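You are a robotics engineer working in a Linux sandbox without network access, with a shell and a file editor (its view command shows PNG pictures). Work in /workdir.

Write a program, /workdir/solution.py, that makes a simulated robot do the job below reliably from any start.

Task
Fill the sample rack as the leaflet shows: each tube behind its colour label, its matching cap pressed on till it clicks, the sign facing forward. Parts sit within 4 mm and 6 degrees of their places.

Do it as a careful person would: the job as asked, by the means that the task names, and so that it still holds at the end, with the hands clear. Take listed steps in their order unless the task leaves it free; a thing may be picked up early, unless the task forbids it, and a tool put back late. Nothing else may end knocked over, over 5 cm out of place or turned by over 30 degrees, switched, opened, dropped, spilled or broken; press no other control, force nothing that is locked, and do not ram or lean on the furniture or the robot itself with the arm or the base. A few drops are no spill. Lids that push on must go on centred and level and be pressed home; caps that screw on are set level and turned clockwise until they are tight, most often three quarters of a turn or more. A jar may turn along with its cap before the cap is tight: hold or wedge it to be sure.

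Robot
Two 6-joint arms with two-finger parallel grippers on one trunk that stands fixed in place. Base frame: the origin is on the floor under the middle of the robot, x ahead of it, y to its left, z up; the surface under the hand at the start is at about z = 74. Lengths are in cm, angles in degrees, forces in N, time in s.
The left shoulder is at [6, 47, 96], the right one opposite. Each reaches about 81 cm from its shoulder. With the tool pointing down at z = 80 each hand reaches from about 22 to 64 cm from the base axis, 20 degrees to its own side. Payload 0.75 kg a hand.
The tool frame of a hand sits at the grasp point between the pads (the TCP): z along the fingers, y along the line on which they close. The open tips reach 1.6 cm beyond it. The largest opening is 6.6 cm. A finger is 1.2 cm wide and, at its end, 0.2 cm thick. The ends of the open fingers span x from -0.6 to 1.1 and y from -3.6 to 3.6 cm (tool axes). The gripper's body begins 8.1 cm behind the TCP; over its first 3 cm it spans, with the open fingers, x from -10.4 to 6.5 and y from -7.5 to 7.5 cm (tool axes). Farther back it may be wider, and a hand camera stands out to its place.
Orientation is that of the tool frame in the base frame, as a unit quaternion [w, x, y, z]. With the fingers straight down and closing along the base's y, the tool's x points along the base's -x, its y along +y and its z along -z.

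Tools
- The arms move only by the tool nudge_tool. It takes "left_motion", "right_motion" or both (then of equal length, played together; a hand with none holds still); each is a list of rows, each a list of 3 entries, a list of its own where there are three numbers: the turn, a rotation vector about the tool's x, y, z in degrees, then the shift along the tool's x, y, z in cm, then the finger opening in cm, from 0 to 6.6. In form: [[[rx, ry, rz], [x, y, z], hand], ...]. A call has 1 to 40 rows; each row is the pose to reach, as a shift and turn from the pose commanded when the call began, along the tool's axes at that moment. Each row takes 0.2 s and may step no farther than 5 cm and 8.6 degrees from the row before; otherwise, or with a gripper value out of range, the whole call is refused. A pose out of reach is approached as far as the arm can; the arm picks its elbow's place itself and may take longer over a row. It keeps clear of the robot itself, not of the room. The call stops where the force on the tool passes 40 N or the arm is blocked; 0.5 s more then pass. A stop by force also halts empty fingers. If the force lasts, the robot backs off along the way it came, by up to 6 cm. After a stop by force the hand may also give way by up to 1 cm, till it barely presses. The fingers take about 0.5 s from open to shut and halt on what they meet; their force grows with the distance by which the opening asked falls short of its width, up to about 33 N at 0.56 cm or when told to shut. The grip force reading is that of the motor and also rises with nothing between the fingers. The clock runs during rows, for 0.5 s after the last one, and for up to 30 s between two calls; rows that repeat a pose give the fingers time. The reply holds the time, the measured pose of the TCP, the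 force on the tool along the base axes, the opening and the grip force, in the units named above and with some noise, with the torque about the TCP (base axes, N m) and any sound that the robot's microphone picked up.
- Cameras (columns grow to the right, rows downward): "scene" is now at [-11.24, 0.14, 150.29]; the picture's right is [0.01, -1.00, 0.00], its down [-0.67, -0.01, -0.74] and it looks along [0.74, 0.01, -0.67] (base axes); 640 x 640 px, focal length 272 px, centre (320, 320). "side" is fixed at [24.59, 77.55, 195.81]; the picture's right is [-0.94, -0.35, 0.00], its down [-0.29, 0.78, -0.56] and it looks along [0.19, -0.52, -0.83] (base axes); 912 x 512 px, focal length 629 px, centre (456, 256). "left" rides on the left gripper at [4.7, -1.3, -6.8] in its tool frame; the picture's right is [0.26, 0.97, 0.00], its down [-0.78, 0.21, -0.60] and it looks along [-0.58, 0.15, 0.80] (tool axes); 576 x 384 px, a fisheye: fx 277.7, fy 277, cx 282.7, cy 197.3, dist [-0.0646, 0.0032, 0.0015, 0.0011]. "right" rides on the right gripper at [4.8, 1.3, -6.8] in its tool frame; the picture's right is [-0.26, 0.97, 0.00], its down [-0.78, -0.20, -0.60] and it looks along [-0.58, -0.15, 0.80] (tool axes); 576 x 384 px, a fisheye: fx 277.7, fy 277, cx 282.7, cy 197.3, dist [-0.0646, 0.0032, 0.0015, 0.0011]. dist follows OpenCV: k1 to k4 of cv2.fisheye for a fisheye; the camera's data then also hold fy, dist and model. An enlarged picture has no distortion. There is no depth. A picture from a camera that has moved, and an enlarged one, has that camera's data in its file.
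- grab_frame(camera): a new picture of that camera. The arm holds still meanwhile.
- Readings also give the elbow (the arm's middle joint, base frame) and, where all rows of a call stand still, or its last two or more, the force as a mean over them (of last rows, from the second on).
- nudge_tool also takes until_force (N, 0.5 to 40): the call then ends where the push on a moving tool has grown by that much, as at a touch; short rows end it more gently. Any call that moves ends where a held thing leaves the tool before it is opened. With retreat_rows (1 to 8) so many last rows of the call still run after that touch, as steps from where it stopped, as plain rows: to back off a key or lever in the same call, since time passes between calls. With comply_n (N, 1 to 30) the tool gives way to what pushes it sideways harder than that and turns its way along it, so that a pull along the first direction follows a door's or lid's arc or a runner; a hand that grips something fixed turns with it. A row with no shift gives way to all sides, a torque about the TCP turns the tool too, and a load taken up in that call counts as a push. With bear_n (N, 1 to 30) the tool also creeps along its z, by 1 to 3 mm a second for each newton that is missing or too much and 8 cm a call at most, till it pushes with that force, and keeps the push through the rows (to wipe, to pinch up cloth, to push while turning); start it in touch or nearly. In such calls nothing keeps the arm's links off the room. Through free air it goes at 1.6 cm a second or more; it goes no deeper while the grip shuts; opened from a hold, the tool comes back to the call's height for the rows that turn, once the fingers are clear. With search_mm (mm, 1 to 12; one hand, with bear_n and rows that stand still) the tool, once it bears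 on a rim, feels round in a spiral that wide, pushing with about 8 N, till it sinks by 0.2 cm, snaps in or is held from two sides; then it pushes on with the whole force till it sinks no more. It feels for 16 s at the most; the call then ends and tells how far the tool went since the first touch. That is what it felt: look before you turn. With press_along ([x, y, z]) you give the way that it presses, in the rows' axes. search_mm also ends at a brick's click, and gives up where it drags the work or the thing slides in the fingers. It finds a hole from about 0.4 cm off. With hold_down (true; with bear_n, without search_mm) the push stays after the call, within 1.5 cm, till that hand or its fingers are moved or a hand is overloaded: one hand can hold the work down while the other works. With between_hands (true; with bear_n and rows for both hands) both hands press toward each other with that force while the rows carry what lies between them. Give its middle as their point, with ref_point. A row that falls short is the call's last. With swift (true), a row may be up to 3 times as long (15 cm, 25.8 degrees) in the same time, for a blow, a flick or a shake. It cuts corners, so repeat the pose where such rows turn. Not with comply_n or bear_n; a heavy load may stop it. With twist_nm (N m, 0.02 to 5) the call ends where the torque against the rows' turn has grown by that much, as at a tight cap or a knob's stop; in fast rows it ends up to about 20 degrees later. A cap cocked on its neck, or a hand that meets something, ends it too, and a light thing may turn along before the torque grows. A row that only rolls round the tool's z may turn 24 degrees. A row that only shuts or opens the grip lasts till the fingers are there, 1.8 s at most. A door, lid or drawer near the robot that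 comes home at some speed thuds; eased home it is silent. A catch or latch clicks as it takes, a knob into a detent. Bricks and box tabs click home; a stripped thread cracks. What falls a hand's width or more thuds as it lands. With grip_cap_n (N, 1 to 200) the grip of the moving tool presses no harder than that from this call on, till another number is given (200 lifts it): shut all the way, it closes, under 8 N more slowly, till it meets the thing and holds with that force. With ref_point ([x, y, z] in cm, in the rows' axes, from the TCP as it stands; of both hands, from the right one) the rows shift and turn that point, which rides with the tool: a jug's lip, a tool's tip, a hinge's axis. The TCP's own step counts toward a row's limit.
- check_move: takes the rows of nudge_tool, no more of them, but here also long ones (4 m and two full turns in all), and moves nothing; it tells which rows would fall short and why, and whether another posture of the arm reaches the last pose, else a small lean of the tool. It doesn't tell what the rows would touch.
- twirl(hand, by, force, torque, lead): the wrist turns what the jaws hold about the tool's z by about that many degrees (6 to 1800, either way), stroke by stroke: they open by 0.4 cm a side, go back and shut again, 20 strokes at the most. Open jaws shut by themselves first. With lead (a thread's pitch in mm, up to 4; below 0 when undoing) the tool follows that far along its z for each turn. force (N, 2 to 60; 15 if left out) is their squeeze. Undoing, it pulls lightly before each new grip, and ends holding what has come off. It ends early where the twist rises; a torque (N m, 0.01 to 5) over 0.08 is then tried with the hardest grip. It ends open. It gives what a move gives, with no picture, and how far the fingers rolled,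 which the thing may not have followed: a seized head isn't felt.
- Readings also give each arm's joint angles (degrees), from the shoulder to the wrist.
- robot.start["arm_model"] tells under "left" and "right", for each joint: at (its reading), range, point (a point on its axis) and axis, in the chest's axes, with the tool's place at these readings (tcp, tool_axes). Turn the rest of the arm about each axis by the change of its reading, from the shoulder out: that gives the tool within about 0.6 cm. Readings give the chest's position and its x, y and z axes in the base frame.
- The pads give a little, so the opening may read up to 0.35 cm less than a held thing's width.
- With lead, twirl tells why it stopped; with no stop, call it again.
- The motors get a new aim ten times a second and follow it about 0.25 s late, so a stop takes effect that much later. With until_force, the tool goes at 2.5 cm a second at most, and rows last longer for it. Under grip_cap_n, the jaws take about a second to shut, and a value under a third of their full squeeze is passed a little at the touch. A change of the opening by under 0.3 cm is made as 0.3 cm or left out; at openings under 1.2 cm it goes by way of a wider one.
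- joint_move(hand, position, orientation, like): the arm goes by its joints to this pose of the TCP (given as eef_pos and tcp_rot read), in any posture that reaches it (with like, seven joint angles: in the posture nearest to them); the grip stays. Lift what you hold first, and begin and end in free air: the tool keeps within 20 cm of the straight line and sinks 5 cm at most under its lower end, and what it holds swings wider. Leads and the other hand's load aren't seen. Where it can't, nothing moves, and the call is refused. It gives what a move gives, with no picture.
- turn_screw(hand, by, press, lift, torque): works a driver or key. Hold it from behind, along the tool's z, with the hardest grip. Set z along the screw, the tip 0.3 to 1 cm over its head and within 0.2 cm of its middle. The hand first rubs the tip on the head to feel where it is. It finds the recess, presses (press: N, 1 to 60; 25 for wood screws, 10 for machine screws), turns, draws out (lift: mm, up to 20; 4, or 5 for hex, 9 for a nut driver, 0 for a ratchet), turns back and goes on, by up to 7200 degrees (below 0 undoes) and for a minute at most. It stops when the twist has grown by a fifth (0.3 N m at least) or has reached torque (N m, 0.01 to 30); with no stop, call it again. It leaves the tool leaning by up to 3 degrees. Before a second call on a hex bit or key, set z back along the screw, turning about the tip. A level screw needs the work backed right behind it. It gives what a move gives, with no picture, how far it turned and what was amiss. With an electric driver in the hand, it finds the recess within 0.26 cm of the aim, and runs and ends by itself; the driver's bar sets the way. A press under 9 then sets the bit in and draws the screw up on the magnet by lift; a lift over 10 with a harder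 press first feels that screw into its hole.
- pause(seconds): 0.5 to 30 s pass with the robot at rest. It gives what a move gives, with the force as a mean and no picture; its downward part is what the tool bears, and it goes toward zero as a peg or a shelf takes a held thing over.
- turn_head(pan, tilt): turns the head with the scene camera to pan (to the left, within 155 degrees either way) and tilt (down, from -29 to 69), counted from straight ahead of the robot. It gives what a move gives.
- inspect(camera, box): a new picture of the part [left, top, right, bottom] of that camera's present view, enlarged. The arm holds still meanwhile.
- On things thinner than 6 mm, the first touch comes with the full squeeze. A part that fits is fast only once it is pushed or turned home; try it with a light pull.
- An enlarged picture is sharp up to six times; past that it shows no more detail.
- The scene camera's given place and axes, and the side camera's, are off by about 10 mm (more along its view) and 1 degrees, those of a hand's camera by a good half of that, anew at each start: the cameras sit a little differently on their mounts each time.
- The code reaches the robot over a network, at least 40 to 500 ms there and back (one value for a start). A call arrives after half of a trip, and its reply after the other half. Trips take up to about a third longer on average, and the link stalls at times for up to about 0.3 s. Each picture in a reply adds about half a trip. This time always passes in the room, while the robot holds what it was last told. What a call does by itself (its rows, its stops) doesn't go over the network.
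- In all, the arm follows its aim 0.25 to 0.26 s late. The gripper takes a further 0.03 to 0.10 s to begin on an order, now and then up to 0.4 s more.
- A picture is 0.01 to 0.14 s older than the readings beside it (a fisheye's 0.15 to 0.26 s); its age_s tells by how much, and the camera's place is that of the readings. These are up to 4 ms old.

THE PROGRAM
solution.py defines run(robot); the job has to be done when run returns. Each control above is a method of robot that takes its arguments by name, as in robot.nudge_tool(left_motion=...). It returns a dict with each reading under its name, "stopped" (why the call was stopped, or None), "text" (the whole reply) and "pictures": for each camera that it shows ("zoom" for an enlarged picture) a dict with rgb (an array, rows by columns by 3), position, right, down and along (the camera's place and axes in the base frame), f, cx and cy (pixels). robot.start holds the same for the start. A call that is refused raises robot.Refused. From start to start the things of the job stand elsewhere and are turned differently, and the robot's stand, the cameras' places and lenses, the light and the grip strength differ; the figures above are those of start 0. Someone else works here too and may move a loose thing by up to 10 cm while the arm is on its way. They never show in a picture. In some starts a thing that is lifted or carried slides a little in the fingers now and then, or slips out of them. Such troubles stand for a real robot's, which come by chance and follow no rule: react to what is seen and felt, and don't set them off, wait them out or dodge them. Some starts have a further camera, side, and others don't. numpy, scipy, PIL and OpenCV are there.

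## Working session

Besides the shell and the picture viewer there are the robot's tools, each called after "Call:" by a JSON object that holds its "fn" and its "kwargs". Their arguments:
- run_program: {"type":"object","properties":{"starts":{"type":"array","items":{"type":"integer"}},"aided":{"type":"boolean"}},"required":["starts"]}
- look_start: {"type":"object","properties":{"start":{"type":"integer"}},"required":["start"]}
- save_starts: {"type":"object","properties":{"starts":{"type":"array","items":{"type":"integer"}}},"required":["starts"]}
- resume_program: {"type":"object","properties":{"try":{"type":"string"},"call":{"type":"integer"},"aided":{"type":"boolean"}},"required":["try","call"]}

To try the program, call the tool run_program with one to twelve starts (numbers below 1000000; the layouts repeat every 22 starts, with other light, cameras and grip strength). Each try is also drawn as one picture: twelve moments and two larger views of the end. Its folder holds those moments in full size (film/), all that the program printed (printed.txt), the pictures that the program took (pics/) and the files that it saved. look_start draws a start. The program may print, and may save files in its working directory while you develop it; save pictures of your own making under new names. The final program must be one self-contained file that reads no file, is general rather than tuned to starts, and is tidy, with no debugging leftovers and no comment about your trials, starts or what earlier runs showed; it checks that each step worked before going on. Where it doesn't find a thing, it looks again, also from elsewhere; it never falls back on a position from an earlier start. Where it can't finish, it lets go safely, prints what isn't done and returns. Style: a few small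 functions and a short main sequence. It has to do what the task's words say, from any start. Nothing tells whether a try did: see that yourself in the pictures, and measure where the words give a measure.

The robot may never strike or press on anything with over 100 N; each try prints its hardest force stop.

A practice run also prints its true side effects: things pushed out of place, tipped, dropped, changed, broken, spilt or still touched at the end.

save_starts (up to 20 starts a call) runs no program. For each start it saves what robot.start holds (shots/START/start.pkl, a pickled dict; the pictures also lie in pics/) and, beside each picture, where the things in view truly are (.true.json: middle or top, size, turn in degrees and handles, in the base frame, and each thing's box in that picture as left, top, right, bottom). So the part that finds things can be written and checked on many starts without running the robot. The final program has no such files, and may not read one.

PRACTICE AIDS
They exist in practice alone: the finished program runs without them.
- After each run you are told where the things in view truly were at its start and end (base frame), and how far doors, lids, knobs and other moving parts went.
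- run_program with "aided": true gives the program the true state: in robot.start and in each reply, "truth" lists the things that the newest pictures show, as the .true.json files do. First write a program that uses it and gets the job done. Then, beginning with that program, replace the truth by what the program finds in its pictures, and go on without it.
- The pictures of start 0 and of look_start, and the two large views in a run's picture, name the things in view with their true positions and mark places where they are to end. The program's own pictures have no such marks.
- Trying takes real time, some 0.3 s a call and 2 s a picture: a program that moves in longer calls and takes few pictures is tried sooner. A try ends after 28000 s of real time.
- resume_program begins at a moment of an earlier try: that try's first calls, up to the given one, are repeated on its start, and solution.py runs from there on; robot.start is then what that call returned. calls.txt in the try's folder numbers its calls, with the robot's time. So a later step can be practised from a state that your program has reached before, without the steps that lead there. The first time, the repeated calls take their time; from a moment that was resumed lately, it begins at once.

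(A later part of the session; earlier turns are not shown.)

View /workdir/v/m.png

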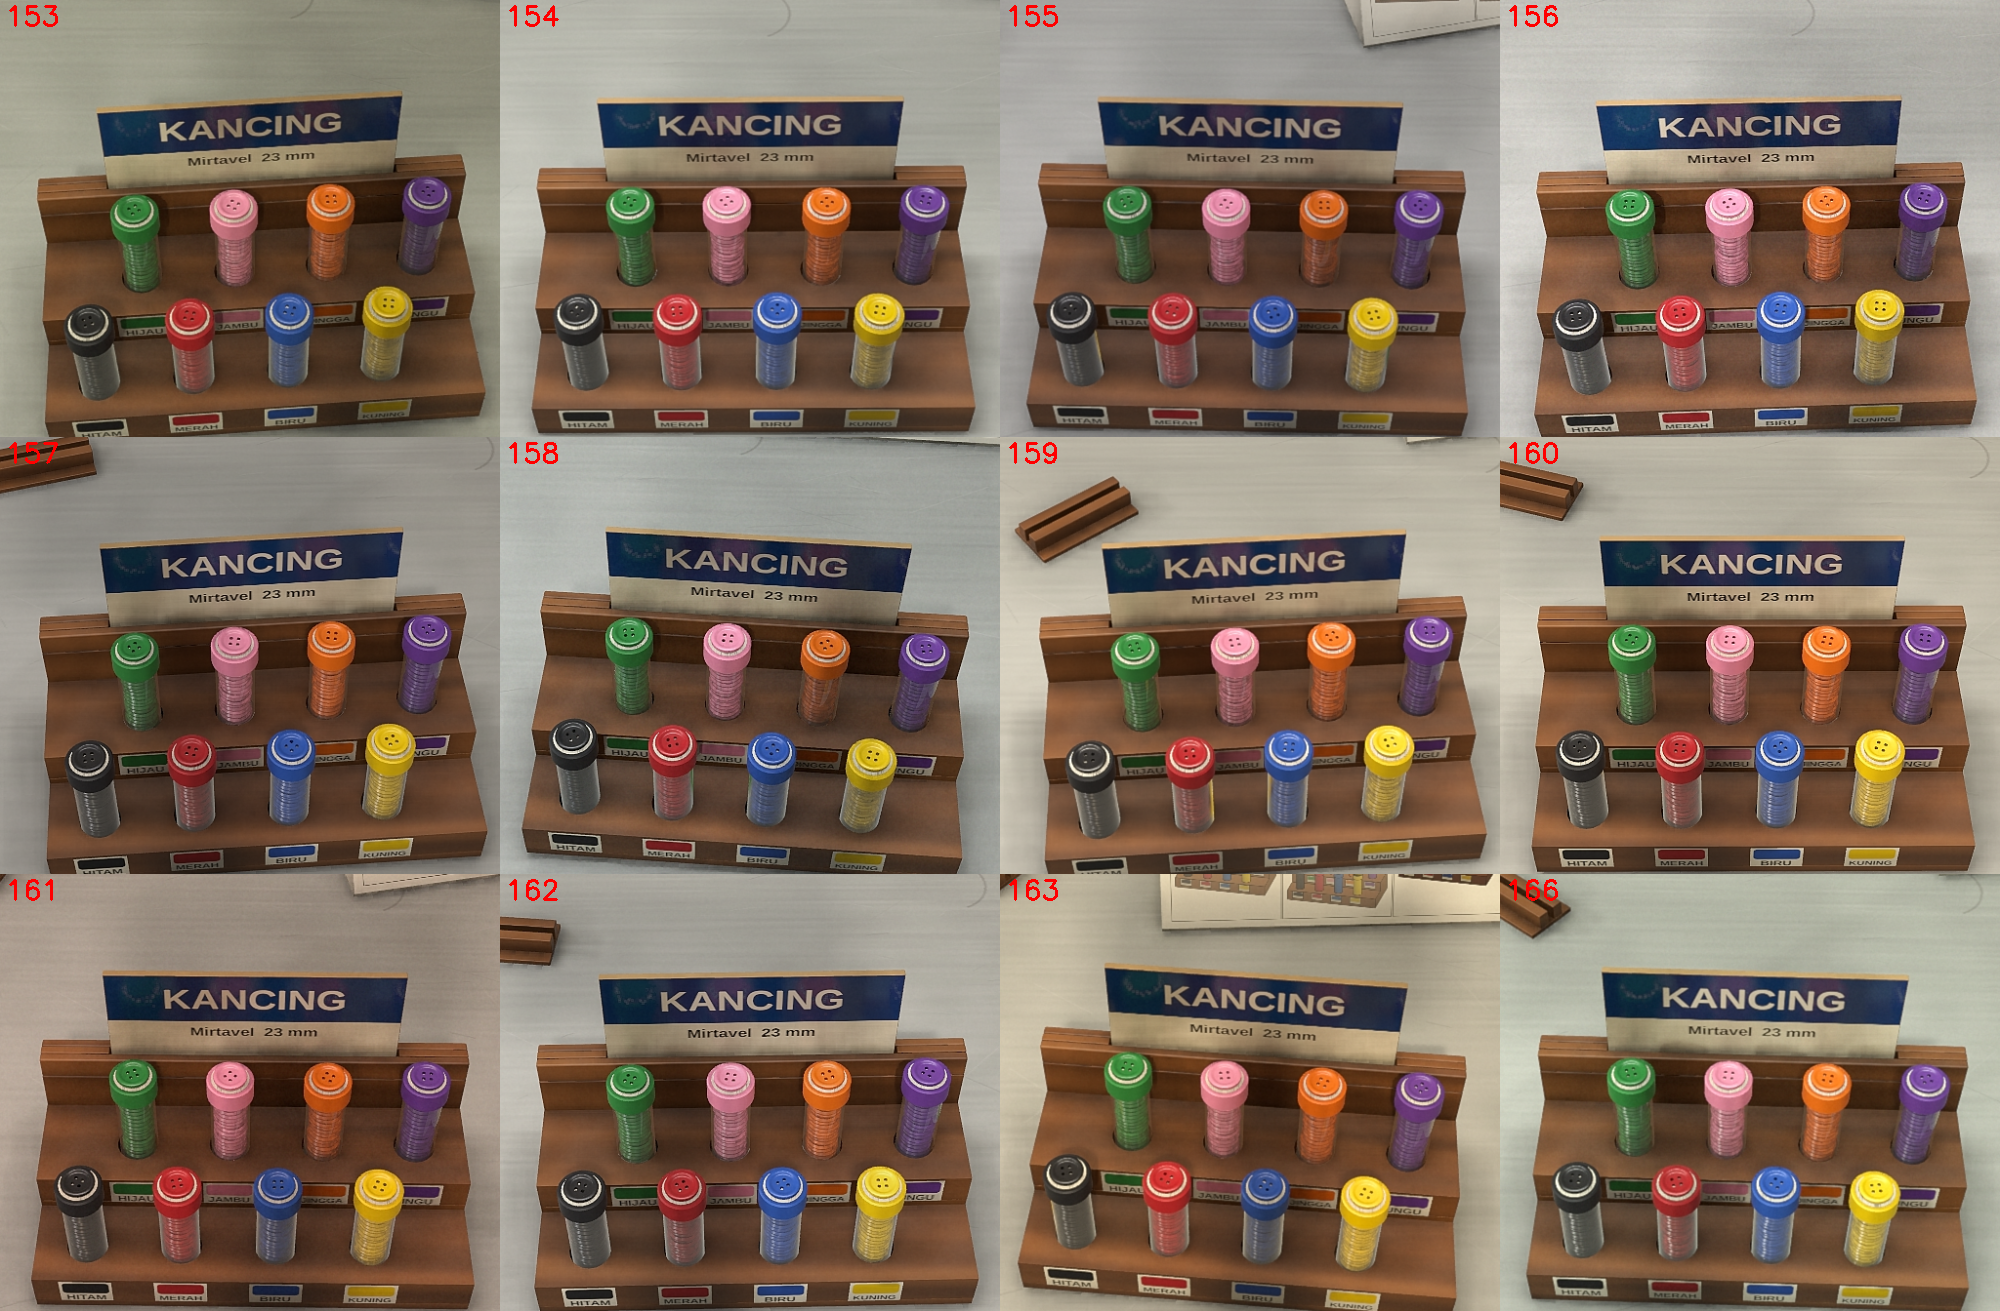

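Call:
{"fn": "run_program", "kwargs": {"starts": [164,165,167,168,169,170,171,172,173,174]}}

```text
start 164: the program ran to its end; ended at 1350 s after 756 calls; force stops 0; side effects: none; picture: runs/060_start164/film.png
truly, at the start (base frame, cm): sample rack middle [60.3, 10.1, 79.9], turned -77.0 degrees; black button tube middle [58.8, 52.9, 78.8], turned -101.0 degrees; red button tube middle [43.4, -4.3, 78.8], turned -77.0 degrees; blue button tube middle [56.5, 36.6, 78.8], turned -87.0 degrees; yellow button tube middle [58.3, -27.0, 78.8], turned -57.0 degrees; green button tube middle [61.8, 45.0, 78.8], turned 106.0 degrees; pink button tube middle [55.0, -33.3, 78.8], turned -94.0 degrees; orange button tube middle [46.7, 21.2, 78.8], turned -87.0 degrees; purple button tube middle [60.8, -15.6, 78.8], turned 77.0 degrees; header sign middle [76.3, 38.8, 79.2], turned -87.0 degrees; black tube cap middle [39.2, -18.0, 75.0], turned 130.0 degrees; red tube cap middle [50.0, 48.8, 75.0], turned 25.0 degrees; blue tube cap middle [38.9, -31.4, 75.0], turned 46.0 degrees; yellow tube cap middle [43.6, 29.6, 75.0], turned -101.0 degrees; green tube cap middle [51.4, -16.8, 75.0], turned 63.0 degrees; pink tube cap middle [44.7, 37.5, 75.0], turned -29.0 degrees
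truly, at the end (base frame, cm): sample rack middle [35.8, -1.3, 79.9], turned -95.0 degrees; black button tube middle [32.3, 10.5, 79.8], turned -121.0 degrees; red button tube middle [31.7, 3.9, 79.8], turned -19.0 degrees; blue button tube middle [31.1, -2.6, 79.8], turned -84.0 degrees; yellow button tube middle [30.6, -8.9, 79.8], turned -57.0 degrees; green button tube middle [38.5, 6.6, 83.0], turned 78.0 degrees; pink button tube middle [37.8, 0.1, 83.0], turned -96.0 degrees; orange button tube middle [37.2, -6.3, 83.0], turned -174.0 degrees; purple button tube middle [36.8, -12.8, 83.0], turned 73.0 degrees; header sign middle [42.2, -1.8, 88.7], turned -95.0 degrees; black tube cap middle [32.3, 10.5, 84.4], turned 61.0 degrees; red tube cap middle [31.7, 3.9, 84.4], turned -46.0 degrees; blue tube cap middle [31.1, -2.6, 84.4], turned 15.0 degrees; yellow tube cap middle [30.6, -8.9, 84.4], turned -80.0 degrees; green tube cap middle [38.5, 6.6, 87.6], turned 41.0 degrees; pink tube cap middle [37.8, 0.1, 87.6], turned -23.0 degrees
the pink cap has been moved
The rack is filled.

start 165: the program ran to its end; ended at 918 s after 509 calls; force stops 0; side effects: none; picture: runs/060_start165/film.png
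truly, at the start (base frame, cm): sample rack middle [56.2, -1.5, 79.9], turned -92.0 degrees; black button tube middle [63.2, 43.3, 78.8], turned -76.0 degrees; red button tube middle [57.3, -20.4, 78.8], turned -95.0 degrees; blue button tube middle [52.6, 26.6, 78.8], turned -88.0 degrees; yellow button tube middle [58.3, -33.3, 78.8], turned -83.0 degrees; green button tube middle [52.1, 37.8, 78.8], turned -121.0 degrees; pink button tube middle [54.6, -37.8, 78.8], turned -3.0 degrees; orange button tube middle [55.8, 21.9, 78.8], turned -104.0 degrees; purple button tube middle [51.7, -27.4, 78.8], turned -110.0 degrees; header sign middle [62.0, 29.5, 79.2], turned -89.0 degrees; black tube cap middle [33.2, -18.6, 75.0], turned 107.0 degrees; red tube cap middle [40.1, 32.4, 75.0], turned -48.0 degrees; blue tube cap middle [35.3, -39.5, 75.0], turned -145.0 degrees; yellow tube cap middle [41.5, 17.8, 75.0], turned -104.0 degrees; green tube cap middle [39.6, -16.2, 75.0], turned 67.0 degrees; pink tube cap middle [34.8, 23.6, 75.0], turned 131.0 degrees
truly, at the end (base frame, cm): sample rack middle [36.5, -1.2, 79.9], turned -87.0 degrees; black button tube middle [63.2, 43.3, 78.8], turned -76.0 degrees; red button tube middle [57.3, -20.4, 78.8], turned -95.0 degrees; blue button tube middle [52.6, 26.6, 78.8], turned -88.0 degrees; yellow button tube middle [58.3, -33.3, 78.8], turned -83.0 degrees; green button tube middle [37.9, 7.0, 83.0], turned -111.0 degrees; pink button tube middle [38.3, 0.5, 83.0], turned 17.0 degrees; orange button tube middle [55.8, 21.9, 78.8], turned -104.0 degrees; purple button tube middle [51.7, -27.4, 78.8], turned -110.0 degrees; header sign middle [62.0, 29.5, 79.2], turned -89.0 degrees; black tube cap middle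 [34.8, -51.2, 75.0], turned 47.0 degrees; red tube cap middle [40.1, 32.4, 75.0], turned -48.0 degrees; blue tube cap middle [35.3, -39.5, 75.0], turned -145.0 degrees; yellow tube cap middle [43.5, 48.3, 75.0], turned 26.0 degrees; green tube cap middle [46.1, -48.4, 75.0], turned 17.0 degrees; pink tube cap middle [34.8, 23.6, 75.0], turned 131.0 degrees
the pink cap has been moved
the yellow cap has been moved
the orange tube is not where it was
the orange tube is not where it was
the orange tube is not where it was
could not find the orange tube, pink cap
could not find the pink cap
could not find the orange tube, pink cap
could not find the orange tube, pink cap
could not find the orange tube, pink cap
Not done: orange tube, purple tube, black tube, red tube, blue tube, yellow tube, green cap, pink cap, orange cap, purple cap, black cap, red cap, blue cap, yellow cap, sign

start 167: the program ran to its end; ended at 1179 s after 758 calls; force stops 0; side effects: none; picture: runs/060_start167/film.png
truly, at the start (base frame, cm): sample rack middle [50.9, -0.6, 79.9], turned 155.0 degrees; black button tube middle [61.9, 42.3, 78.8], turned -117.0 degrees; red button tube middle [58.4, -23.6, 78.8], turned -122.0 degrees; blue button tube middle [61.2, 17.0, 78.8], turned 106.0 degrees; yellow button tube middle [58.5, -31.4, 78.8], turned 101.0 degrees; green button tube middle [57.9, 31.1, 78.8], turned -90.0 degrees; pink button tube middle [50.9, -34.8, 78.8], turned -73.0 degrees; orange button tube middle [51.5, 21.2, 78.8], turned -117.0 degrees; purple button tube middle [52.7, -18.0, 78.8], turned -107.0 degrees; header sign middle [66.7, 30.9, 79.2], turned -88.0 degrees; black tube cap middle [39.6, -27.7, 75.0], turned 120.0 degrees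; red tube cap middle [35.1, 32.9, 75.0], turned -34.0 degrees; blue tube cap middle [41.6, -39.6, 75.0], turned -151.0 degrees; yellow tube cap middle [38.0, 18.9, 75.0], turned -30.0 degrees; green tube cap middle [51.4, -24.0, 75.0], turned 93.0 degrees; pink tube cap middle [47.2, 33.0, 75.0], turned -24.0 degrees
truly, at the end (base frame, cm): sample rack middle [35.3, -1.7, 79.9], turned -88.0 degrees; black button tube middle [30.5, 9.5, 79.8], turned -135.0 degrees; red button tube middle [30.7, 3.0, 79.8], turned -146.0 degrees; blue button tube middle [30.9, -3.5, 79.8], turned 126.0 degrees; yellow button tube middle [31.0, -10.0, 79.8], turned 109.0 degrees; green button tube middle [37.0, 6.4, 83.0], turned -78.0 degrees; pink button tube middle [37.1, -0.1, 83.0], turned -75.0 degrees; orange button tube middle [37.3, -6.6, 83.0], turned -100.0 degrees; purple button tube middle [37.6, -13.1, 83.0], turned -76.0 degrees; header sign middle [41.6, -1.6, 88.7], turned -88.0 degrees; black tube cap middle [30.5, 9.5, 84.4], turned 70.0 degrees; red tube cap middle [30.7, 3.0, 84.4], turned -6.0 degrees; blue tube cap middle [30.9, -3.5, 84.4], turned 168.0 degrees; yellow tube cap middle [31.0, -10.0, 84.4], turned 42.0 degrees; green tube cap middle [37.0, 6.4, 87.6], turned 124.0 degrees; pink tube cap middle [37.1, -0.1, 87.6], turned -102.0 degrees
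The rack is filled.

start 168: the program ran to its end; ended at 1220 s after 795 calls; force stops 0; side effects: none; picture: runs/060_start168/film.png
truly, at the start (base frame, cm): sample rack middle [56.5, -0.7, 79.9], turned -100.0 degrees; black button tube middle [58.0, 44.9, 78.8], turned -177.0 degrees; red button tube middle [63.5, -24.3, 78.8], turned -66.0 degrees; blue button tube middle [53.7, 27.9, 78.8], turned -55.0 degrees; yellow button tube middle [58.2, -31.6, 78.8], turned -67.0 degrees; green button tube middle [52.5, 34.2, 78.8], turned -79.0 degrees; pink button tube middle [58.1, -40.6, 78.8], turned -115.0 degrees; orange button tube middle [42.8, 12.5, 78.8], turned -70.0 degrees; purple button tube middle [41.1, -13.3, 78.8], turned -119.0 degrees; header sign middle [63.6, 32.8, 79.2], turned -65.0 degrees; black tube cap middle [55.4, -25.2, 75.0], turned 118.0 degrees; red tube cap middle [36.3, 28.8, 75.0], turned 15.0 degrees; blue tube cap middle [34.8, -40.1, 75.0], turned -155.0 degrees; yellow tube cap middle [42.2, 20.6, 75.0], turned -88.0 degrees; green tube cap middle [47.8, -20.9, 75.0], turned 66.0 degrees; pink tube cap middle [46.7, 30.3, 75.0], turned -63.0 degrees
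truly, at the end (base frame, cm): sample rack middle [36.0, -1.6, 79.9], turned -92.0 degrees; black button tube middle [32.0, 9.9, 79.8], turned -170.0 degrees; red button tube middle [31.6, 3.4, 79.8], turned -59.0 degrees; blue button tube middle [31.4, -3.1, 79.8], turned -38.0 degrees; yellow button tube middle [31.1, -9.6, 79.8], turned -59.0 degrees; green button tube middle [38.1, 6.5, 83.0], turned -58.0 degrees; pink button tube middle [37.9, 0.0, 83.0], turned -103.0 degrees; orange button tube middle [37.6, -6.6, 83.0], turned -124.0 degrees; purple button tube middle [37.6, -13.1, 83.0], turned -125.0 degrees; header sign middle [42.3, -1.9, 88.7], turned -92.0 degrees; black tube cap middle [32.0, 9.9, 84.4], turned 146.0 degrees; red tube cap middle [31.6, 3.4, 84.4], turned 35.0 degrees; blue tube cap middle [31.4, -3.1, 84.4], turned -165.0 degrees; yellow tube cap middle [31.1, -9.6, 84.4], turned -69.0 degrees; green tube cap middle [38.1, 6.5, 87.6], turned 58.0 degrees; pink tube cap middle [37.9, 0.0, 87.6], turned -104.0 degrees
the black cap does not go home
The rack is filled.

start 169: the program ran to its end; ended at 1196 s after 805 calls; force stops 0; side effects: none; picture: runs/060_start169/film.png
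truly, at the start (base frame, cm): sample rack middle [58.9, 8.9, 79.9], turned -93.0 degrees; black button tube middle [39.2, 44.2, 78.8], turned -23.0 degrees; red button tube middle [56.9, -9.7, 78.8], turned -82.0 degrees; blue button tube middle [57.8, 38.0, 78.8], turned -92.0 degrees; yellow button tube middle [63.1, -23.8, 78.8], turned -114.0 degrees; green button tube middle [51.6, 40.1, 78.8], turned -116.0 degrees; pink button tube middle [57.5, -22.8, 78.8], turned 14.0 degrees; orange button tube middle [59.5, 28.8, 78.8], turned -53.0 degrees; purple button tube middle [51.4, -11.7, 78.8], turned -54.0 degrees; header sign middle [70.5, 40.6, 79.2], turned -82.0 degrees; black tube cap middle [36.7, -16.5, 75.0], turned 118.0 degrees; red tube cap middle [52.0, 46.1, 75.0], turned 17.0 degrees; blue tube cap middle [42.7, -33.9, 75.0], turned 159.0 degrees; yellow tube cap middle [42.9, 29.2, 75.0], turned -87.0 degrees; green tube cap middle [32.2, 1.8, 75.0], turned 97.0 degrees; pink tube cap middle [41.7, 37.1, 75.0], turned -132.0 degrees
truly, at the end (base frame, cm): sample rack middle [36.9, -1.6, 79.9], turned -90.0 degrees; black button tube middle [32.5, 9.7, 79.8], turned -55.0 degrees; red button tube middle [32.3, 3.2, 79.8], turned -102.0 degrees; blue button tube middle [32.4, -3.1, 79.8], turned -94.0 degrees; yellow button tube middle [32.4, -9.8, 79.8], turned -101.0 degrees; green button tube middle [38.8, 6.6, 83.0], turned -107.0 degrees; pink button tube middle [38.8, 0.0, 83.0], turned 13.0 degrees; orange button tube middle [38.8, -6.4, 83.0], turned -69.0 degrees; purple button tube middle [38.9, -13.0, 83.0], turned -60.0 degrees; header sign middle [43.2, -1.5, 88.7], turned -90.0 degrees; black tube cap middle [32.5, 9.7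, 84.4], turned 58.0 degrees; red tube cap middle [32.3, 3.2, 84.4], turned 17.0 degrees; blue tube cap middle [32.4, -3.1, 84.4], turned -150.0 degrees; yellow tube cap middle [32.4, -9.8, 84.4], turned -167.0 degrees; green tube cap middle [38.8, 6.6, 87.6], turned 17.0 degrees; pink tube cap middle [38.8, 0.0, 87.6], turned 109.0 degrees
The rack is filled.

start 170: the program ran to its end; ended at 1319 s after 828 calls; force stops 0; side effects: none; picture: runs/060_start170/film.png
truly, at the start (base frame, cm): sample rack middle [55.0, -5.9, 79.9], turned 5.0 degrees; black button tube middle [51.1, 41.9, 78.8], turned 155.0 degrees; red button tube middle [59.2, -23.5, 78.8], turned -122.0 degrees; blue button tube middle [37.6, 19.1, 78.8], turned 133.0 degrees; yellow button tube middle [62.1, -29.4, 78.8], turned -95.0 degrees; green button tube middle [55.8, 30.7, 78.8], turned -114.0 degrees; pink button tube middle [63.9, -37.9, 78.8], turned -80.0 degrees; orange button tube middle [44.4, 13.7, 78.8], turned -92.0 degrees; purple button tube middle [64.6, -22.2, 78.8], turned -104.0 degrees; header sign middle [75.6, 18.1, 79.2], turned -103.0 degrees; black tube cap middle [51.8, -26.4, 75.0], turned 95.0 degrees; red tube cap middle [55.2, 20.0, 75.0], turned 28.0 degrees; blue tube cap middle [32.6, -28.8, 75.0], turned 152.0 degrees; yellow tube cap middle [56.1, 8.8, 75.0], turned -127.0 degrees; green tube cap middle [33.0, -12.2, 75.0], turned 56.0 degrees; pink tube cap middle [36.7, 24.3, 75.0], turned -88.0 degrees
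truly, at the end (base frame, cm): sample rack middle [34.6, -2.4, 79.9], turned -86.0 degrees; black button tube middle [29.3, 8.7, 79.8], turned 174.0 degrees; red button tube middle [29.6, 2.2, 79.8], turned -73.0 degrees; blue button tube middle [30.1, -4.4, 79.8], turned 173.0 degrees; yellow button tube middle [30.6, -10.8, 79.8], turned -83.0 degrees; green button tube middle [35.8, 6.0, 83.0], turned -102.0 degrees; pink button tube middle [36.3, -0.7, 83.0], turned -73.0 degrees; orange button tube middle [36.8, -7.1, 83.0], turned -120.0 degrees; purple button tube middle [37.4, -13.6, 83.0], turned -96.0 degrees; header sign middle [40.9, -1.9, 88.7], turned -86.0 degrees; black tube cap middle [29.3, 8.7, 84.4], turned 85.0 degrees; red tube cap middle [29.6, 2.2, 84.4], turned -2.0 degrees; blue tube cap middle [30.1, -4.4, 84.4], turned 113.0 degrees; yellow tube cap middle [30.6, -10.8, 84.4], turned -136.0 degrees; green tube cap middle [35.8, 6.0, 87.6], turned 137.0 degrees; pink tube cap middle [36.3, -0.7, 87.6], turned 161.0 degrees
The rack is filled.

start 171: the program ran to its end; ended at 1212 s after 779 calls; force stops 0; side effects: none; picture: runs/060_start171/film.png
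truly, at the start (base frame, cm): sample rack middle [58.6, -10.2, 79.9], turned -87.0 degrees; black button tube middle [64.3, 28.5, 78.8], turned -153.0 degrees; red button tube middle [56.1, -29.7, 78.8], turned -88.0 degrees; blue button tube middle [63.0, 9.7, 78.8], turned 66.0 degrees; yellow button tube middle [64.8, -35.7, 78.8], turned -64.0 degrees; green button tube middle [59.1, 18.6, 78.8], turned -75.0 degrees; pink button tube middle [55.7, -44.8, 78.8], turned -98.0 degrees; orange button tube middle [53.1, 13.0, 78.8], turned 40.0 degrees; purple button tube middle [56.4, -38.8, 78.8], turned -123.0 degrees; header sign middle [74.6, 16.9, 79.2], turned -102.0 degrees; black tube cap middle [36.4, -34.2, 75.0], turned 108.0 degrees; red tube cap middle [36.9, 22.9, 75.0], turned -31.0 degrees; blue tube cap middle [32.9, -47.4, 75.0], turned -172.0 degrees; yellow tube cap middle [39.9, 7.1, 75.0], turned -74.0 degrees; green tube cap middle [43.9, -21.0, 75.0], turned 94.0 degrees; pink tube cap middle [44.6, 15.4, 75.0], turned -43.0 degrees
truly, at the end (base frame, cm): sample rack middle [36.7, -2.5, 79.9], turned -91.0 degrees; black button tube middle [32.4, 9.0, 79.8], turned -148.0 degrees; red button tube middle [32.2, 2.6, 79.8], turned -81.0 degrees; blue button tube middle [32.1, -3.9, 79.8], turned 99.0 degrees; yellow button tube middle [32.0, -10.5, 79.8], turned -58.0 degrees; green button tube middle [38.7, 5.7, 83.0], turned -46.0 degrees; pink button tube middle [38.7, -0.9, 83.0], turned -104.0 degrees; orange button tube middle [38.4, -7.3, 83.0], turned 98.0 degrees; purple button tube middle [38.3, -13.9, 83.0], turned -110.0 degrees; header sign middle [42.9, -2.5, 88.7], turned -91.0 degrees; black tube cap middle [32.4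, 9.0, 84.4], turned 49.0 degrees; red tube cap middle [32.2, 2.6, 84.4], turned 49.0 degrees; blue tube cap middle [32.1, -3.9, 84.4], turned 130.0 degrees; yellow tube cap middle [32.0, -10.5, 84.4], turned -93.0 degrees; green tube cap middle [38.7, 5.7, 87.6], turned 145.0 degrees; pink tube cap middle [38.7, -0.9, 87.6], turned -96.0 degrees
the pink cap has been moved
The rack is filled.

start 172: the program ran to its end; ended at 1383 s after 931 calls; force stops 0; side effects: none; picture: runs/060_start172/film.png
truly, at the start (base frame, cm): sample rack middle [63.7, -10.8, 79.9], turned -79.0 degrees; black button tube middle [60.2, 25.3, 78.8], turned -97.0 degrees; red button tube middle [47.3, -21.4, 78.8], turned -85.0 degrees; blue button tube middle [44.9, 5.3, 78.8], turned -113.0 degrees; yellow button tube middle [64.0, -34.6, 78.8], turned -88.0 degrees; green button tube middle [58.7, 10.5, 78.8], turned -110.0 degrees; pink button tube middle [53.8, -49.6, 78.8], turned -116.0 degrees; orange button tube middle [50.5, -1.6, 78.8], turned -71.0 degrees; purple button tube middle [64.6, -39.7, 78.8], turned -128.0 degrees; header sign middle [70.4, 20.1, 79.2], turned -126.0 degrees; black tube cap middle [39.9, -28.8, 75.0], turned 73.0 degrees; red tube cap middle [52.7, 11.5, 75.0], turned 51.0 degrees; blue tube cap middle [55.8, -37.4, 75.0], turned 178.0 degrees; yellow tube cap middle [36.7, 4.6, 75.0], turned -66.0 degrees; green tube cap middle [49.8, -34.8, 75.0], turned 41.0 degrees; pink tube cap middle [33.3, 11.4, 75.0], turned -90.0 degrees
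truly, at the end (base frame, cm): sample rack middle [36.4, -2.0, 79.9], turned -89.0 degrees; black button tube middle [31.8, 9.4, 79.8], turned -79.0 degrees; red button tube middle [31.8, 3.0, 79.8], turned -55.0 degrees; blue button tube middle [32.0, -3.7, 79.8], turned -55.0 degrees; yellow button tube middle [31.9, -10.2, 79.8], turned -61.0 degrees; green button tube middle [38.1, 6.3, 83.0], turned -78.0 degrees; pink button tube middle [38.2, -0.3, 83.0], turned -63.0 degrees; orange button tube middle [38.3, -6.8, 83.0], turned -167.0 degrees; purple button tube middle [38.4, -13.3, 83.0], turned -150.0 degrees; header sign middle [42.6, -1.8, 88.7], turned -89.0 degrees; black tube cap middle [31.8, 9.4, 84.4], turned 23.0 degrees; red tube cap middle [31.8, 3.0, 84.4], turned 13.0 degrees; blue tube cap middle [32.0, -3.7, 84.4], turned -162.0 degrees; yellow tube cap middle [31.9, -10.2, 84.4], turned 176.0 degrees; green tube cap middle [38.1, 6.3, 87.6], turned 123.0 degrees; pink tube cap middle [38.2, -0.3, 87.6], turned -109.0 degrees
the purple cap does not go home
The rack is filled.

start 173: the program ran to its end; ended at 1352 s after 765 calls; force stops 0; side effects: none; picture: runs/060_start173/film.png
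truly, at the start (base frame, cm): sample rack middle [53.7, -1.3, 79.9], turned -88.0 degrees; black button tube middle [65.3, 37.8, 78.8], turned -74.0 degrees; red button tube middle [42.0, -13.3, 78.8], turned -108.0 degrees; blue button tube middle [49.9, 26.4, 78.8], turned -68.0 degrees; yellow button tube middle [52.6, -32.8, 78.8], turned 135.0 degrees; green button tube middle [62.2, 24.7, 78.8], turned -76.0 degrees; pink button tube middle [59.1, -35.6, 78.8], turned -93.0 degrees; orange button tube middle [66.2, 11.0, 78.8], turned -108.0 degrees; purple button tube middle [54.2, -20.8, 78.8], turned -60.0 degrees; header sign middle [74.3, 30.1, 79.2], turned -118.0 degrees; black tube cap middle [41.1, -27.8, 75.0], turned 75.0 degrees; red tube cap middle [34.8, 32.7, 75.0], turned -13.0 degrees; blue tube cap middle [53.7, -43.8, 75.0], turned 167.0 degrees; yellow tube cap middle [35.1, 10.4, 75.0], turned -120.0 degrees; green tube cap middle [45.1, -21.6, 75.0], turned 68.0 degrees; pink tube cap middle [45.9, 18.6, 75.0], turned -166.0 degrees
truly, at the end (base frame, cm): sample rack middle [36.2, -1.9, 79.9], turned -89.0 degrees; black button tube middle [31.5, 9.4, 79.8], turned -75.0 degrees; red button tube middle [31.6, 3.0, 79.8], turned -100.0 degrees; blue button tube middle [31.6, -3.5, 79.8], turned -55.0 degrees; yellow button tube middle [31.8, -10.0, 79.8], turned 152.0 degrees; green button tube middle [37.8, 6.4, 83.0], turned -70.0 degrees; pink button tube middle [38.0, -0.3, 83.0], turned -122.0 degrees; orange button tube middle [38.1, -6.7, 83.0], turned -78.0 degrees; purple button tube middle [38.4, -13.2, 83.0], turned -71.0 degrees; header sign middle [42.5, -1.7, 88.7], turned -89.0 degrees; black tube cap middle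 [31.5, 9.4, 84.4], turned 34.0 degrees; red tube cap middle [31.6, 3.0, 84.4], turned 16.0 degrees; blue tube cap middle [31.6, -3.5, 84.4], turned -163.0 degrees; yellow tube cap middle [31.8, -10.0, 84.4], turned -91.0 degrees; green tube cap middle [37.8, 6.4, 87.6], turned -1.0 degrees; pink tube cap middle [38.0, -0.3, 87.6], turned -146.0 degrees
The rack is filled.

start 174: the program ran to its end; ended at 1643 s after 888 calls; force stops 0; side effects: none; picture: runs/060_start174/film.png
truly, at the start (base frame, cm): sample rack middle [56.1, 3.0, 79.9], turned 5.0 degrees; black button tube middle [56.5, 43.9, 78.8], turned -61.0 degrees; red button tube middle [60.2, -16.8, 78.8], turned -83.0 degrees; blue button tube middle [39.6, 21.4, 78.8], turned -134.0 degrees; yellow button tube middle [59.2, -27.3, 78.8], turned -120.0 degrees; green button tube middle [51.1, 33.6, 78.8], turned 44.0 degrees; pink button tube middle [56.1, -33.8, 78.8], turned -91.0 degrees; orange button tube middle [46.9, 15.1, 78.8], turned -107.0 degrees; purple button tube middle [51.9, -17.6, 78.8], turned 116.0 degrees; header sign middle [61.2, 26.1, 79.2], turned -75.0 degrees; black tube cap middle [34.9, -16.2, 75.0], turned 84.0 degrees; red tube cap middle [51.3, 25.7, 75.0], turned 0.0 degrees; blue tube cap middle [34.9, -40.6, 75.0], turned 168.0 degrees; yellow tube cap middle [36.3, 11.1, 75.0], turned -125.0 degrees; green tube cap middle [41.9, -22.9, 75.0], turned 104.0 degrees; pink tube cap middle [39.0, 28.4, 75.0], turned -64.0 degrees
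truly, at the end (base frame, cm): sample rack middle [35.0, -1.4, 79.9], turned -88.0 degrees; black button tube middle [30.3, 9.8, 79.8], turned -62.0 degrees; red button tube middle [30.4, 3.3, 79.8], turned -78.0 degrees; blue button tube middle [30.6, -3.2, 79.8], turned -94.0 degrees; yellow button tube middle [30.7, -9.7, 79.8], turned -107.0 degrees; green button tube middle [36.7, 6.8, 83.0], turned 73.0 degrees; pink button tube middle [36.9, 0.2, 83.0], turned -70.0 degrees; orange button tube middle [37.0, -6.3, 83.0], turned -96.0 degrees; purple button tube middle [37.3, -12.8, 83.0], turned 77.0 degrees; header sign middle [41.3, -1.2, 88.7], turned -88.0 degrees; black tube cap middle [30.3, 9.8, 84.4], turned 145.0 degrees; red tube cap middle [30.4, 3.3, 84.4], turned -11.0 degrees; blue tube cap middle [30.6, -3.2, 84.4], turned 107.0 degrees; yellow tube cap middle [30.7, -9.7, 84.4], turned 144.0 degrees; green tube cap middle [36.7, 6.8, 87.6], turned 176.0 degrees; pink tube cap middle [36.9, 0.2, 87.6], turned -35.0 degrees
The rack is filled.
```

```bash
cd /workdir && sed -n 1,140p solution.py
```

```text
"""Fills the sample rack: tubes behind their labels, caps pressed on, the sign in its slot.

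The cameras and arms are first calibrated on the rack, which is then drawn within reach of both arms.
Things are found by their colours and outlines, and each step is checked and begun anew after a mishap.
Lengths are in cm, angles in degrees, forces in N; poses are 4 x 4 matrices in the base frame.
"""
import itertools

import cv2
import numpy as np
from scipy.optimize import least_squares, linear_sum_assignment
from scipy.spatial.transform import Rotation

X, Y, Z = np.eye(3)


# ---------------------------------------------------------------- frames

def turn(axis, degrees):
    return cv2.Rodrigues(np.radians(degrees) * np.asarray(axis, float))[0]


def frame(rotation=np.eye(3), position=(0, 0, 0)):
    pose = np.eye(4)
    pose[:3, :3], pose[:3, 3] = rotation, position
    return pose


def shift(vector):
    return frame(position=vector)


def inverse(pose):
    return frame(pose[:3, :3].T, -pose[:3, :3].T @ pose[:3, 3])


def apply(pose, points):
    return np.asarray(points) @ pose[:3, :3].T + pose[:3, 3]


def twist(vector):
    """The pose for a rotation vector (degrees) followed by a shift (cm)."""
    return frame(turn(vector[:3], 1), vector[3:6])


def untwist(pose):
    return np.r_[Rotation.from_matrix(pose[:3, :3]).as_rotvec(degrees=True), pose[:3, 3]]


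def norm(vectors):
    return np.linalg.norm(vectors, axis=-1)


def unit(vectors):
    return vectors / (norm(vectors)[..., None] + 1e-12)


def wrap(degrees):
    return (degrees + 180) % 360 - 180


def bearing(vector):
    return np.degrees(np.arctan2(vector[1], vector[0]))


def angle(a, b):
    return np.degrees(np.arccos(np.clip(unit(a) @ unit(b), -1, 1)))


def between(start, end, share):
    step = untwist(inverse(start) @ end)
    return start @ twist(step * share)


def leaning(azimuth, tilt):
    """Tool axes with the fingers leaning from straight down toward an azimuth."""
    return turn(Z, azimuth) @ turn(Y, 180 - tilt)


# ---------------------------------------------------------------- arms

UPPER_ARM, FOREARM, HAND, ELBOW_BEND, LONGEST = 30.58, 30.0, 19.97, 11.22, 60.0
JOINT_LOW = np.array([-170, -98, 20, -165, 5, -168])
JOINT_HIGH = np.array([170, 68.5, 165, 165, 120, 168])
JOINT_PLAY = np.array([[-0.1, -0.6, -0.7, -0.1, -0.3, -0.1], [0.1, 0.55, -0.1, 0.1, 0.1, 0.1]])
SHOULDER_LOAD = np.outer([-0.044, -0.016], [0, 1, 0, 0, 0, 0])
JOINT_STIFFNESS = np.radians([200, 200, 200, 120, 120, 120])  # N m per degree


class Mishap(Exception):
    """A step went wrong."""


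class Arm:
    """One arm. Poses are true ones: the joint readings plus the calibrated offsets."""

    def __init__(self, robot, side):
        self.robot, self.side = robot, side
        self.sign = 1 if side == "left" else -1
        self.shoulder = np.array([6, 47.0 * self.sign, 96])
        self.offset = np.zeros(6)
        self.play, self.snapped, self.adrift = JOINT_PLAY.copy(), False, True
        self.read(robot.start)
        self.aim, self.opening = self.joints.copy(), 6.6

    def forward(self, q):
        base = turn(Z, -self.sign * q[0])
        fore = base @ turn(Y, q[1] + q[2])
        tool = fore @ turn(Z, -self.sign * q[3]) @ turn(Y, q[4]) @ turn(Z, -self.sign * q[5])
        elbow = self.shoulder + UPPER_ARM * (base @ turn(Y, q[1] + ELBOW_BEND))[:, 2]
        return frame(tool, elbow + FOREARM * fore[:, 2] + HAND * tool[:, 2])

    def solve(self, pose):
        """Joint angles for a pose, with the elbow up and the wrist bent down."""
        wrist = pose[:3, 3] - HAND * pose[:3, 2] - self.shoulder
        span, azimuth = norm(wrist), bearing(wrist)
        cosines = [(UPPER_ARM ** 2 + span ** 2 - FOREARM ** 2) / (2 * UPPER_ARM * span),
                   (span ** 2 - UPPER_ARM ** 2 - FOREARM ** 2) / (2 * UPPER_ARM * FOREARM)]
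        lift, bend = np.degrees(np.arccos(np.clip(cosines, -1, 1)))
        upper = angle(wrist, Z) - lift
        rest = (turn(Z, azimuth) @ turn(Y, upper + bend)).T @ pose[:3, :3]
        return np.array([-self.sign * azimuth, upper - ELBOW_BEND, bend + ELBOW_BEND,
                         -self.sign * bearing(rest[:, 2]), angle(rest[:, 2], Z),
                         -self.sign * bearing(rest[2] * [-1, 1, 0])])

    def margin(self, pose):
        """Degrees between the joints at a pose and their limits; negative where out of reach."""
        q = self.solve(pose)
        return min((q - JOINT_LOW).min(), (JOINT_HIGH - q).min())

    def drawn_in(self, pose):
        """A pose shifted toward the shoulder as far as needed to be in reach."""
        wrist = pose[:3, 3] - HAND * pose[:3, 2] - self.shoulder
        excess = norm(wrist[:2]) - np.sqrt(max(LONGEST ** 2 - wrist[2] ** 2, 0))
        return shift(-max(excess, 0) * unit(wrist * (X + Y))) @ pose

    def read(self, reply):
        self.joints = np.delete(reply[self.side + "_joint angles"], 2)
        self.width = reply[self.side + "_gripper_width"]
        self.snapped |= "snap" in reply["text"]
```

View /workdir/runs/060_start165/film.png

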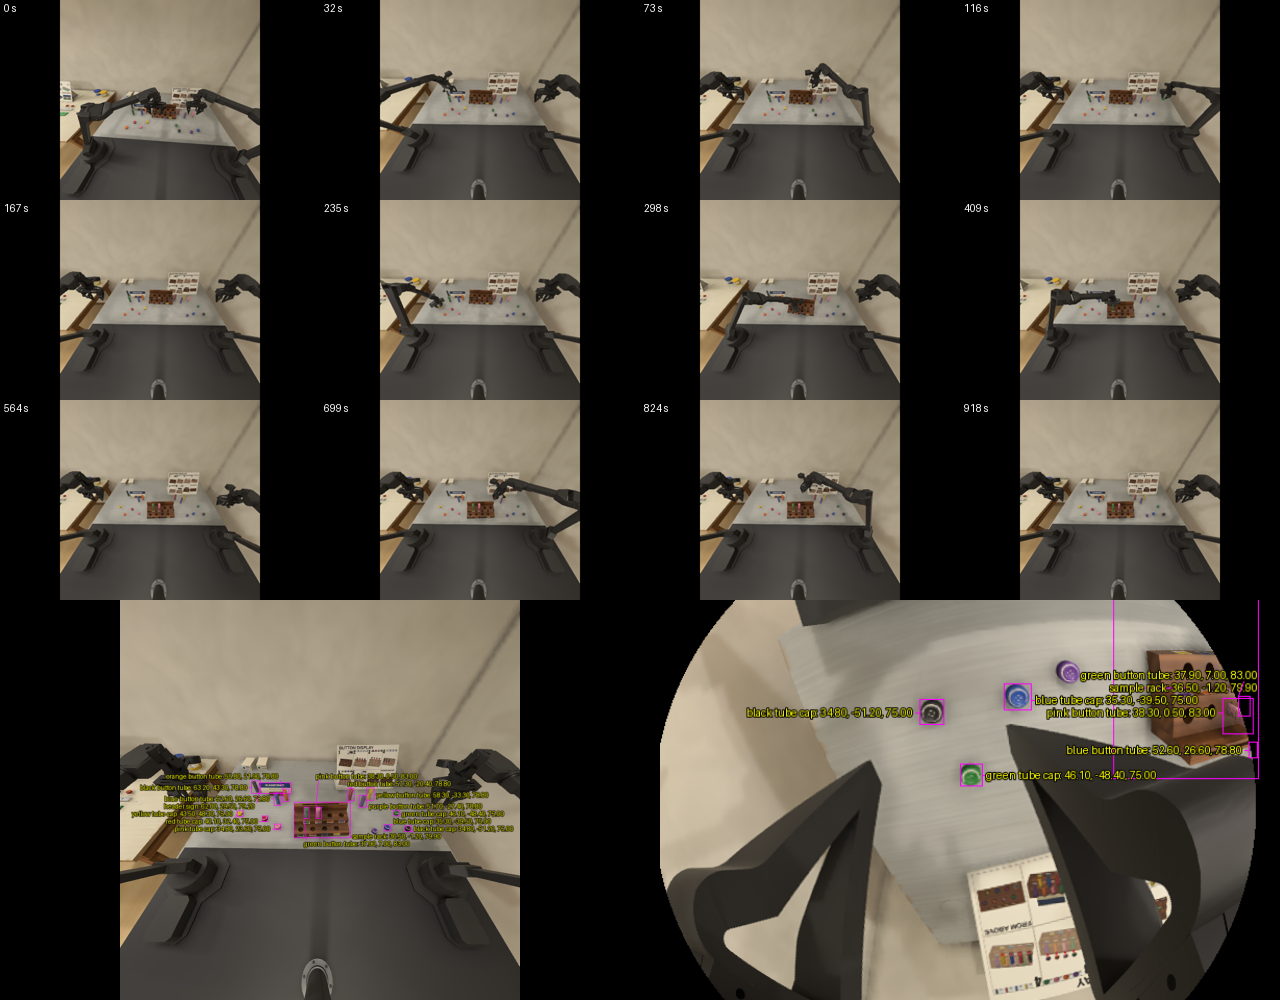

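```bash
cd /workdir && ls src dev; cat mk.sh final.sh rep.sh; wc -l src/*; ls runs/060_start165; ls runs/060_start165/pics | wc -l; tail -n 150 runs/060_start165/calls.txt | cut -c1-110 | head -150
```

```text
dev:
dbg.py
e1.py
e10.py
e11.py
e12.py
e2.py
e3.py
e4.py
e5.py
e6.py
e7.py
e8.py
e9.py
e_cap.py
e_fr.py
e_fr2.py
exlib.py
kin.py
layouts.py
off.py
replay.py
short.py
sub.py
tr.py
vis0.py
x_ins.py
x_step.py

src:
a_geometry.py
b_arm.py
c_things.py
d_view.py
e_cameras.py
f_find.py
g_bench.py
h_plan.py
i_parts.py
j_rack.py
k_sign.py
z_main.py
#!/bin/sh
cd /workdir; cat src/*.py dev/dbg.py "$@" > solution.py; python -m py_compile solution.py
#!/bin/sh
cd /workdir; cat src/*.py | grep -v '^\s*trace(' > solution.py; python -m py_compile solution.py; cp solution.py final_last.py
awk 'length>120{c++} END{print NR" lines, "c+0" over 120"}' solution.py
#!/bin/sh
# short report of a batch
for d in /workdir/runs/$1_start*; do echo "== $(basename $d) in: $(grep -c ' in ' $d/out.txt) last: $(tail -1 $d/out.txt | cut -c1-60)"; grep '^!!\|Error' $d/out.txt | cut -c1-110 | head -${2:-8}; done
   77 src/a_geometry.py
  170 src/b_arm.py
  128 src/c_things.py
  153 src/d_view.py
  132 src/e_cameras.py
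   54 src/f_find.py
  188 src/g_bench.py
   60 src/h_plan.py
  201 src/i_parts.py
  142 src/j_rack.py
  160 src/k_sign.py
   94 src/z_main.py
 1559 total
calls.txt
film
film.png
pics
printed.txt
solution.py
356
360 604.1 s inspect
361 606.3 s nudge_tool
362 610.1 s nudge_tool
363 610.4 s inspect
364 613.8 s nudge_tool
365 617.8 s nudge_tool
366 618.1 s inspect
367 621.5 s nudge_tool
368 625.0 s nudge_tool
369 625.4 s inspect
370 626.6 s joint_move
371 629.2 s nudge_tool
372 632.9 s nudge_tool
373 633.2 s inspect
374 636.0 s nudge_tool
375 639.0 s nudge_tool
376 639.3 s inspect
377 641.3 s nudge_tool
378 644.5 s nudge_tool
379 644.8 s inspect
380 646.8 s nudge_tool
381 652.2 s nudge_tool
382 652.5 s inspect
383 653.7 s joint_move
384 657.5 s nudge_tool
385 663.3 s nudge_tool
386 663.6 s inspect
387 664.8 s joint_move
388 668.6 s nudge_tool
389 671.7 s nudge_tool
390 673.1 s nudge_tool
391 674.3 s nudge_tool
392 675.8 s nudge_tool
393 676.1 s inspect
394 676.6 s inspect
395 677.1 s inspect
396 679.6 s nudge_tool
397 679.9 s inspect
398 682.1 s nudge_tool
399 684.5 s nudge_tool
400 684.8 s inspect
401 687.0 s nudge_tool
402 690.9 s nudge_tool
403 691.2 s inspect
404 694.6 s nudge_tool
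405 698.6 s nudge_tool
406 698.9 s inspect
407 702.3 s nudge_tool
408 706.0 s nudge_tool
409 706.3 s inspect
410 709.1 s nudge_tool
411 712.8 s nudge_tool
412 713.1 s inspect
413 715.9 s nudge_tool
414 719.0 s nudge_tool
415 719.3 s inspect
416 721.3 s nudge_tool
417 724.7 s nudge_tool
418 725.0 s inspect
419 727.0 s nudge_tool
420 732.6 s nudge_tool
421 732.9 s inspect
422 734.1 s joint_move
423 737.9 s nudge_tool
424 743.9 s nudge_tool
425 744.2 s inspect
426 745.4 s joint_move
427 749.2 s nudge_tool
428 752.5 s nudge_tool
429 753.9 s nudge_tool
430 755.1 s nudge_tool
431 756.5 s nudge_tool
432 756.8 s inspect
433 757.3 s inspect
434 757.9 s inspect
435 760.4 s nudge_tool
436 760.8 s inspect
437 763.0 s nudge_tool
438 765.5 s nudge_tool
439 765.8 s inspect
440 768.0 s nudge_tool
441 771.9 s nudge_tool
442 772.2 s inspect
443 775.6 s nudge_tool
444 779.6 s nudge_tool
445 779.9 s inspect
446 783.3 s nudge_tool
447 787.0 s nudge_tool
448 787.3 s inspect
449 790.1 s nudge_tool
450 793.8 s nudge_tool
451 794.1 s inspect
452 796.9 s nudge_tool
453 800.0 s nudge_tool
454 800.3 s inspect
455 802.4 s nudge_tool
456 805.5 s nudge_tool
457 805.9 s inspect
458 807.8 s nudge_tool
459 813.2 s nudge_tool
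460 813.5 s inspect
461 814.7 s joint_move
462 818.5 s nudge_tool
463 824.2 s nudge_tool
464 824.5 s inspect
465 825.7 s joint_move
466 829.5 s nudge_tool
467 832.8 s nudge_tool
468 834.1 s nudge_tool
469 835.4 s nudge_tool
470 836.8 s nudge_tool
471 837.1 s inspect
472 837.7 s inspect
473 838.3 s inspect
474 840.8 s nudge_tool
475 841.1 s inspect
476 843.3 s nudge_tool
477 845.8 s nudge_tool
478 846.1 s inspect
479 848.3 s nudge_tool
480 852.1 s nudge_tool
481 852.5 s inspect
482 855.9 s nudge_tool
483 859.9 s nudge_tool
484 860.2 s inspect
485 863.6 s nudge_tool
486 867.2 s nudge_tool
487 867.5 s inspect
488 868.7 s joint_move
489 871.4 s nudge_tool
490 875.1 s nudge_tool
491 875.4 s inspect
492 878.3 s nudge_tool
493 881.5 s nudge_tool
494 881.8 s inspect
495 883.7 s nudge_tool
496 887.0 s nudge_tool
497 887.3 s inspect
498 889.3 s nudge_tool
499 894.8 s nudge_tool
500 895.0 s inspect
501 899.1 s nudge_tool
502 904.9 s nudge_tool
503 905.2 s inspect
504 906.5 s joint_move
505 910.3 s nudge_tool
506 913.4 s nudge_tool
507 914.8 s nudge_tool
508 916.0 s nudge_tool
509 917.5 s nudge_tool
```

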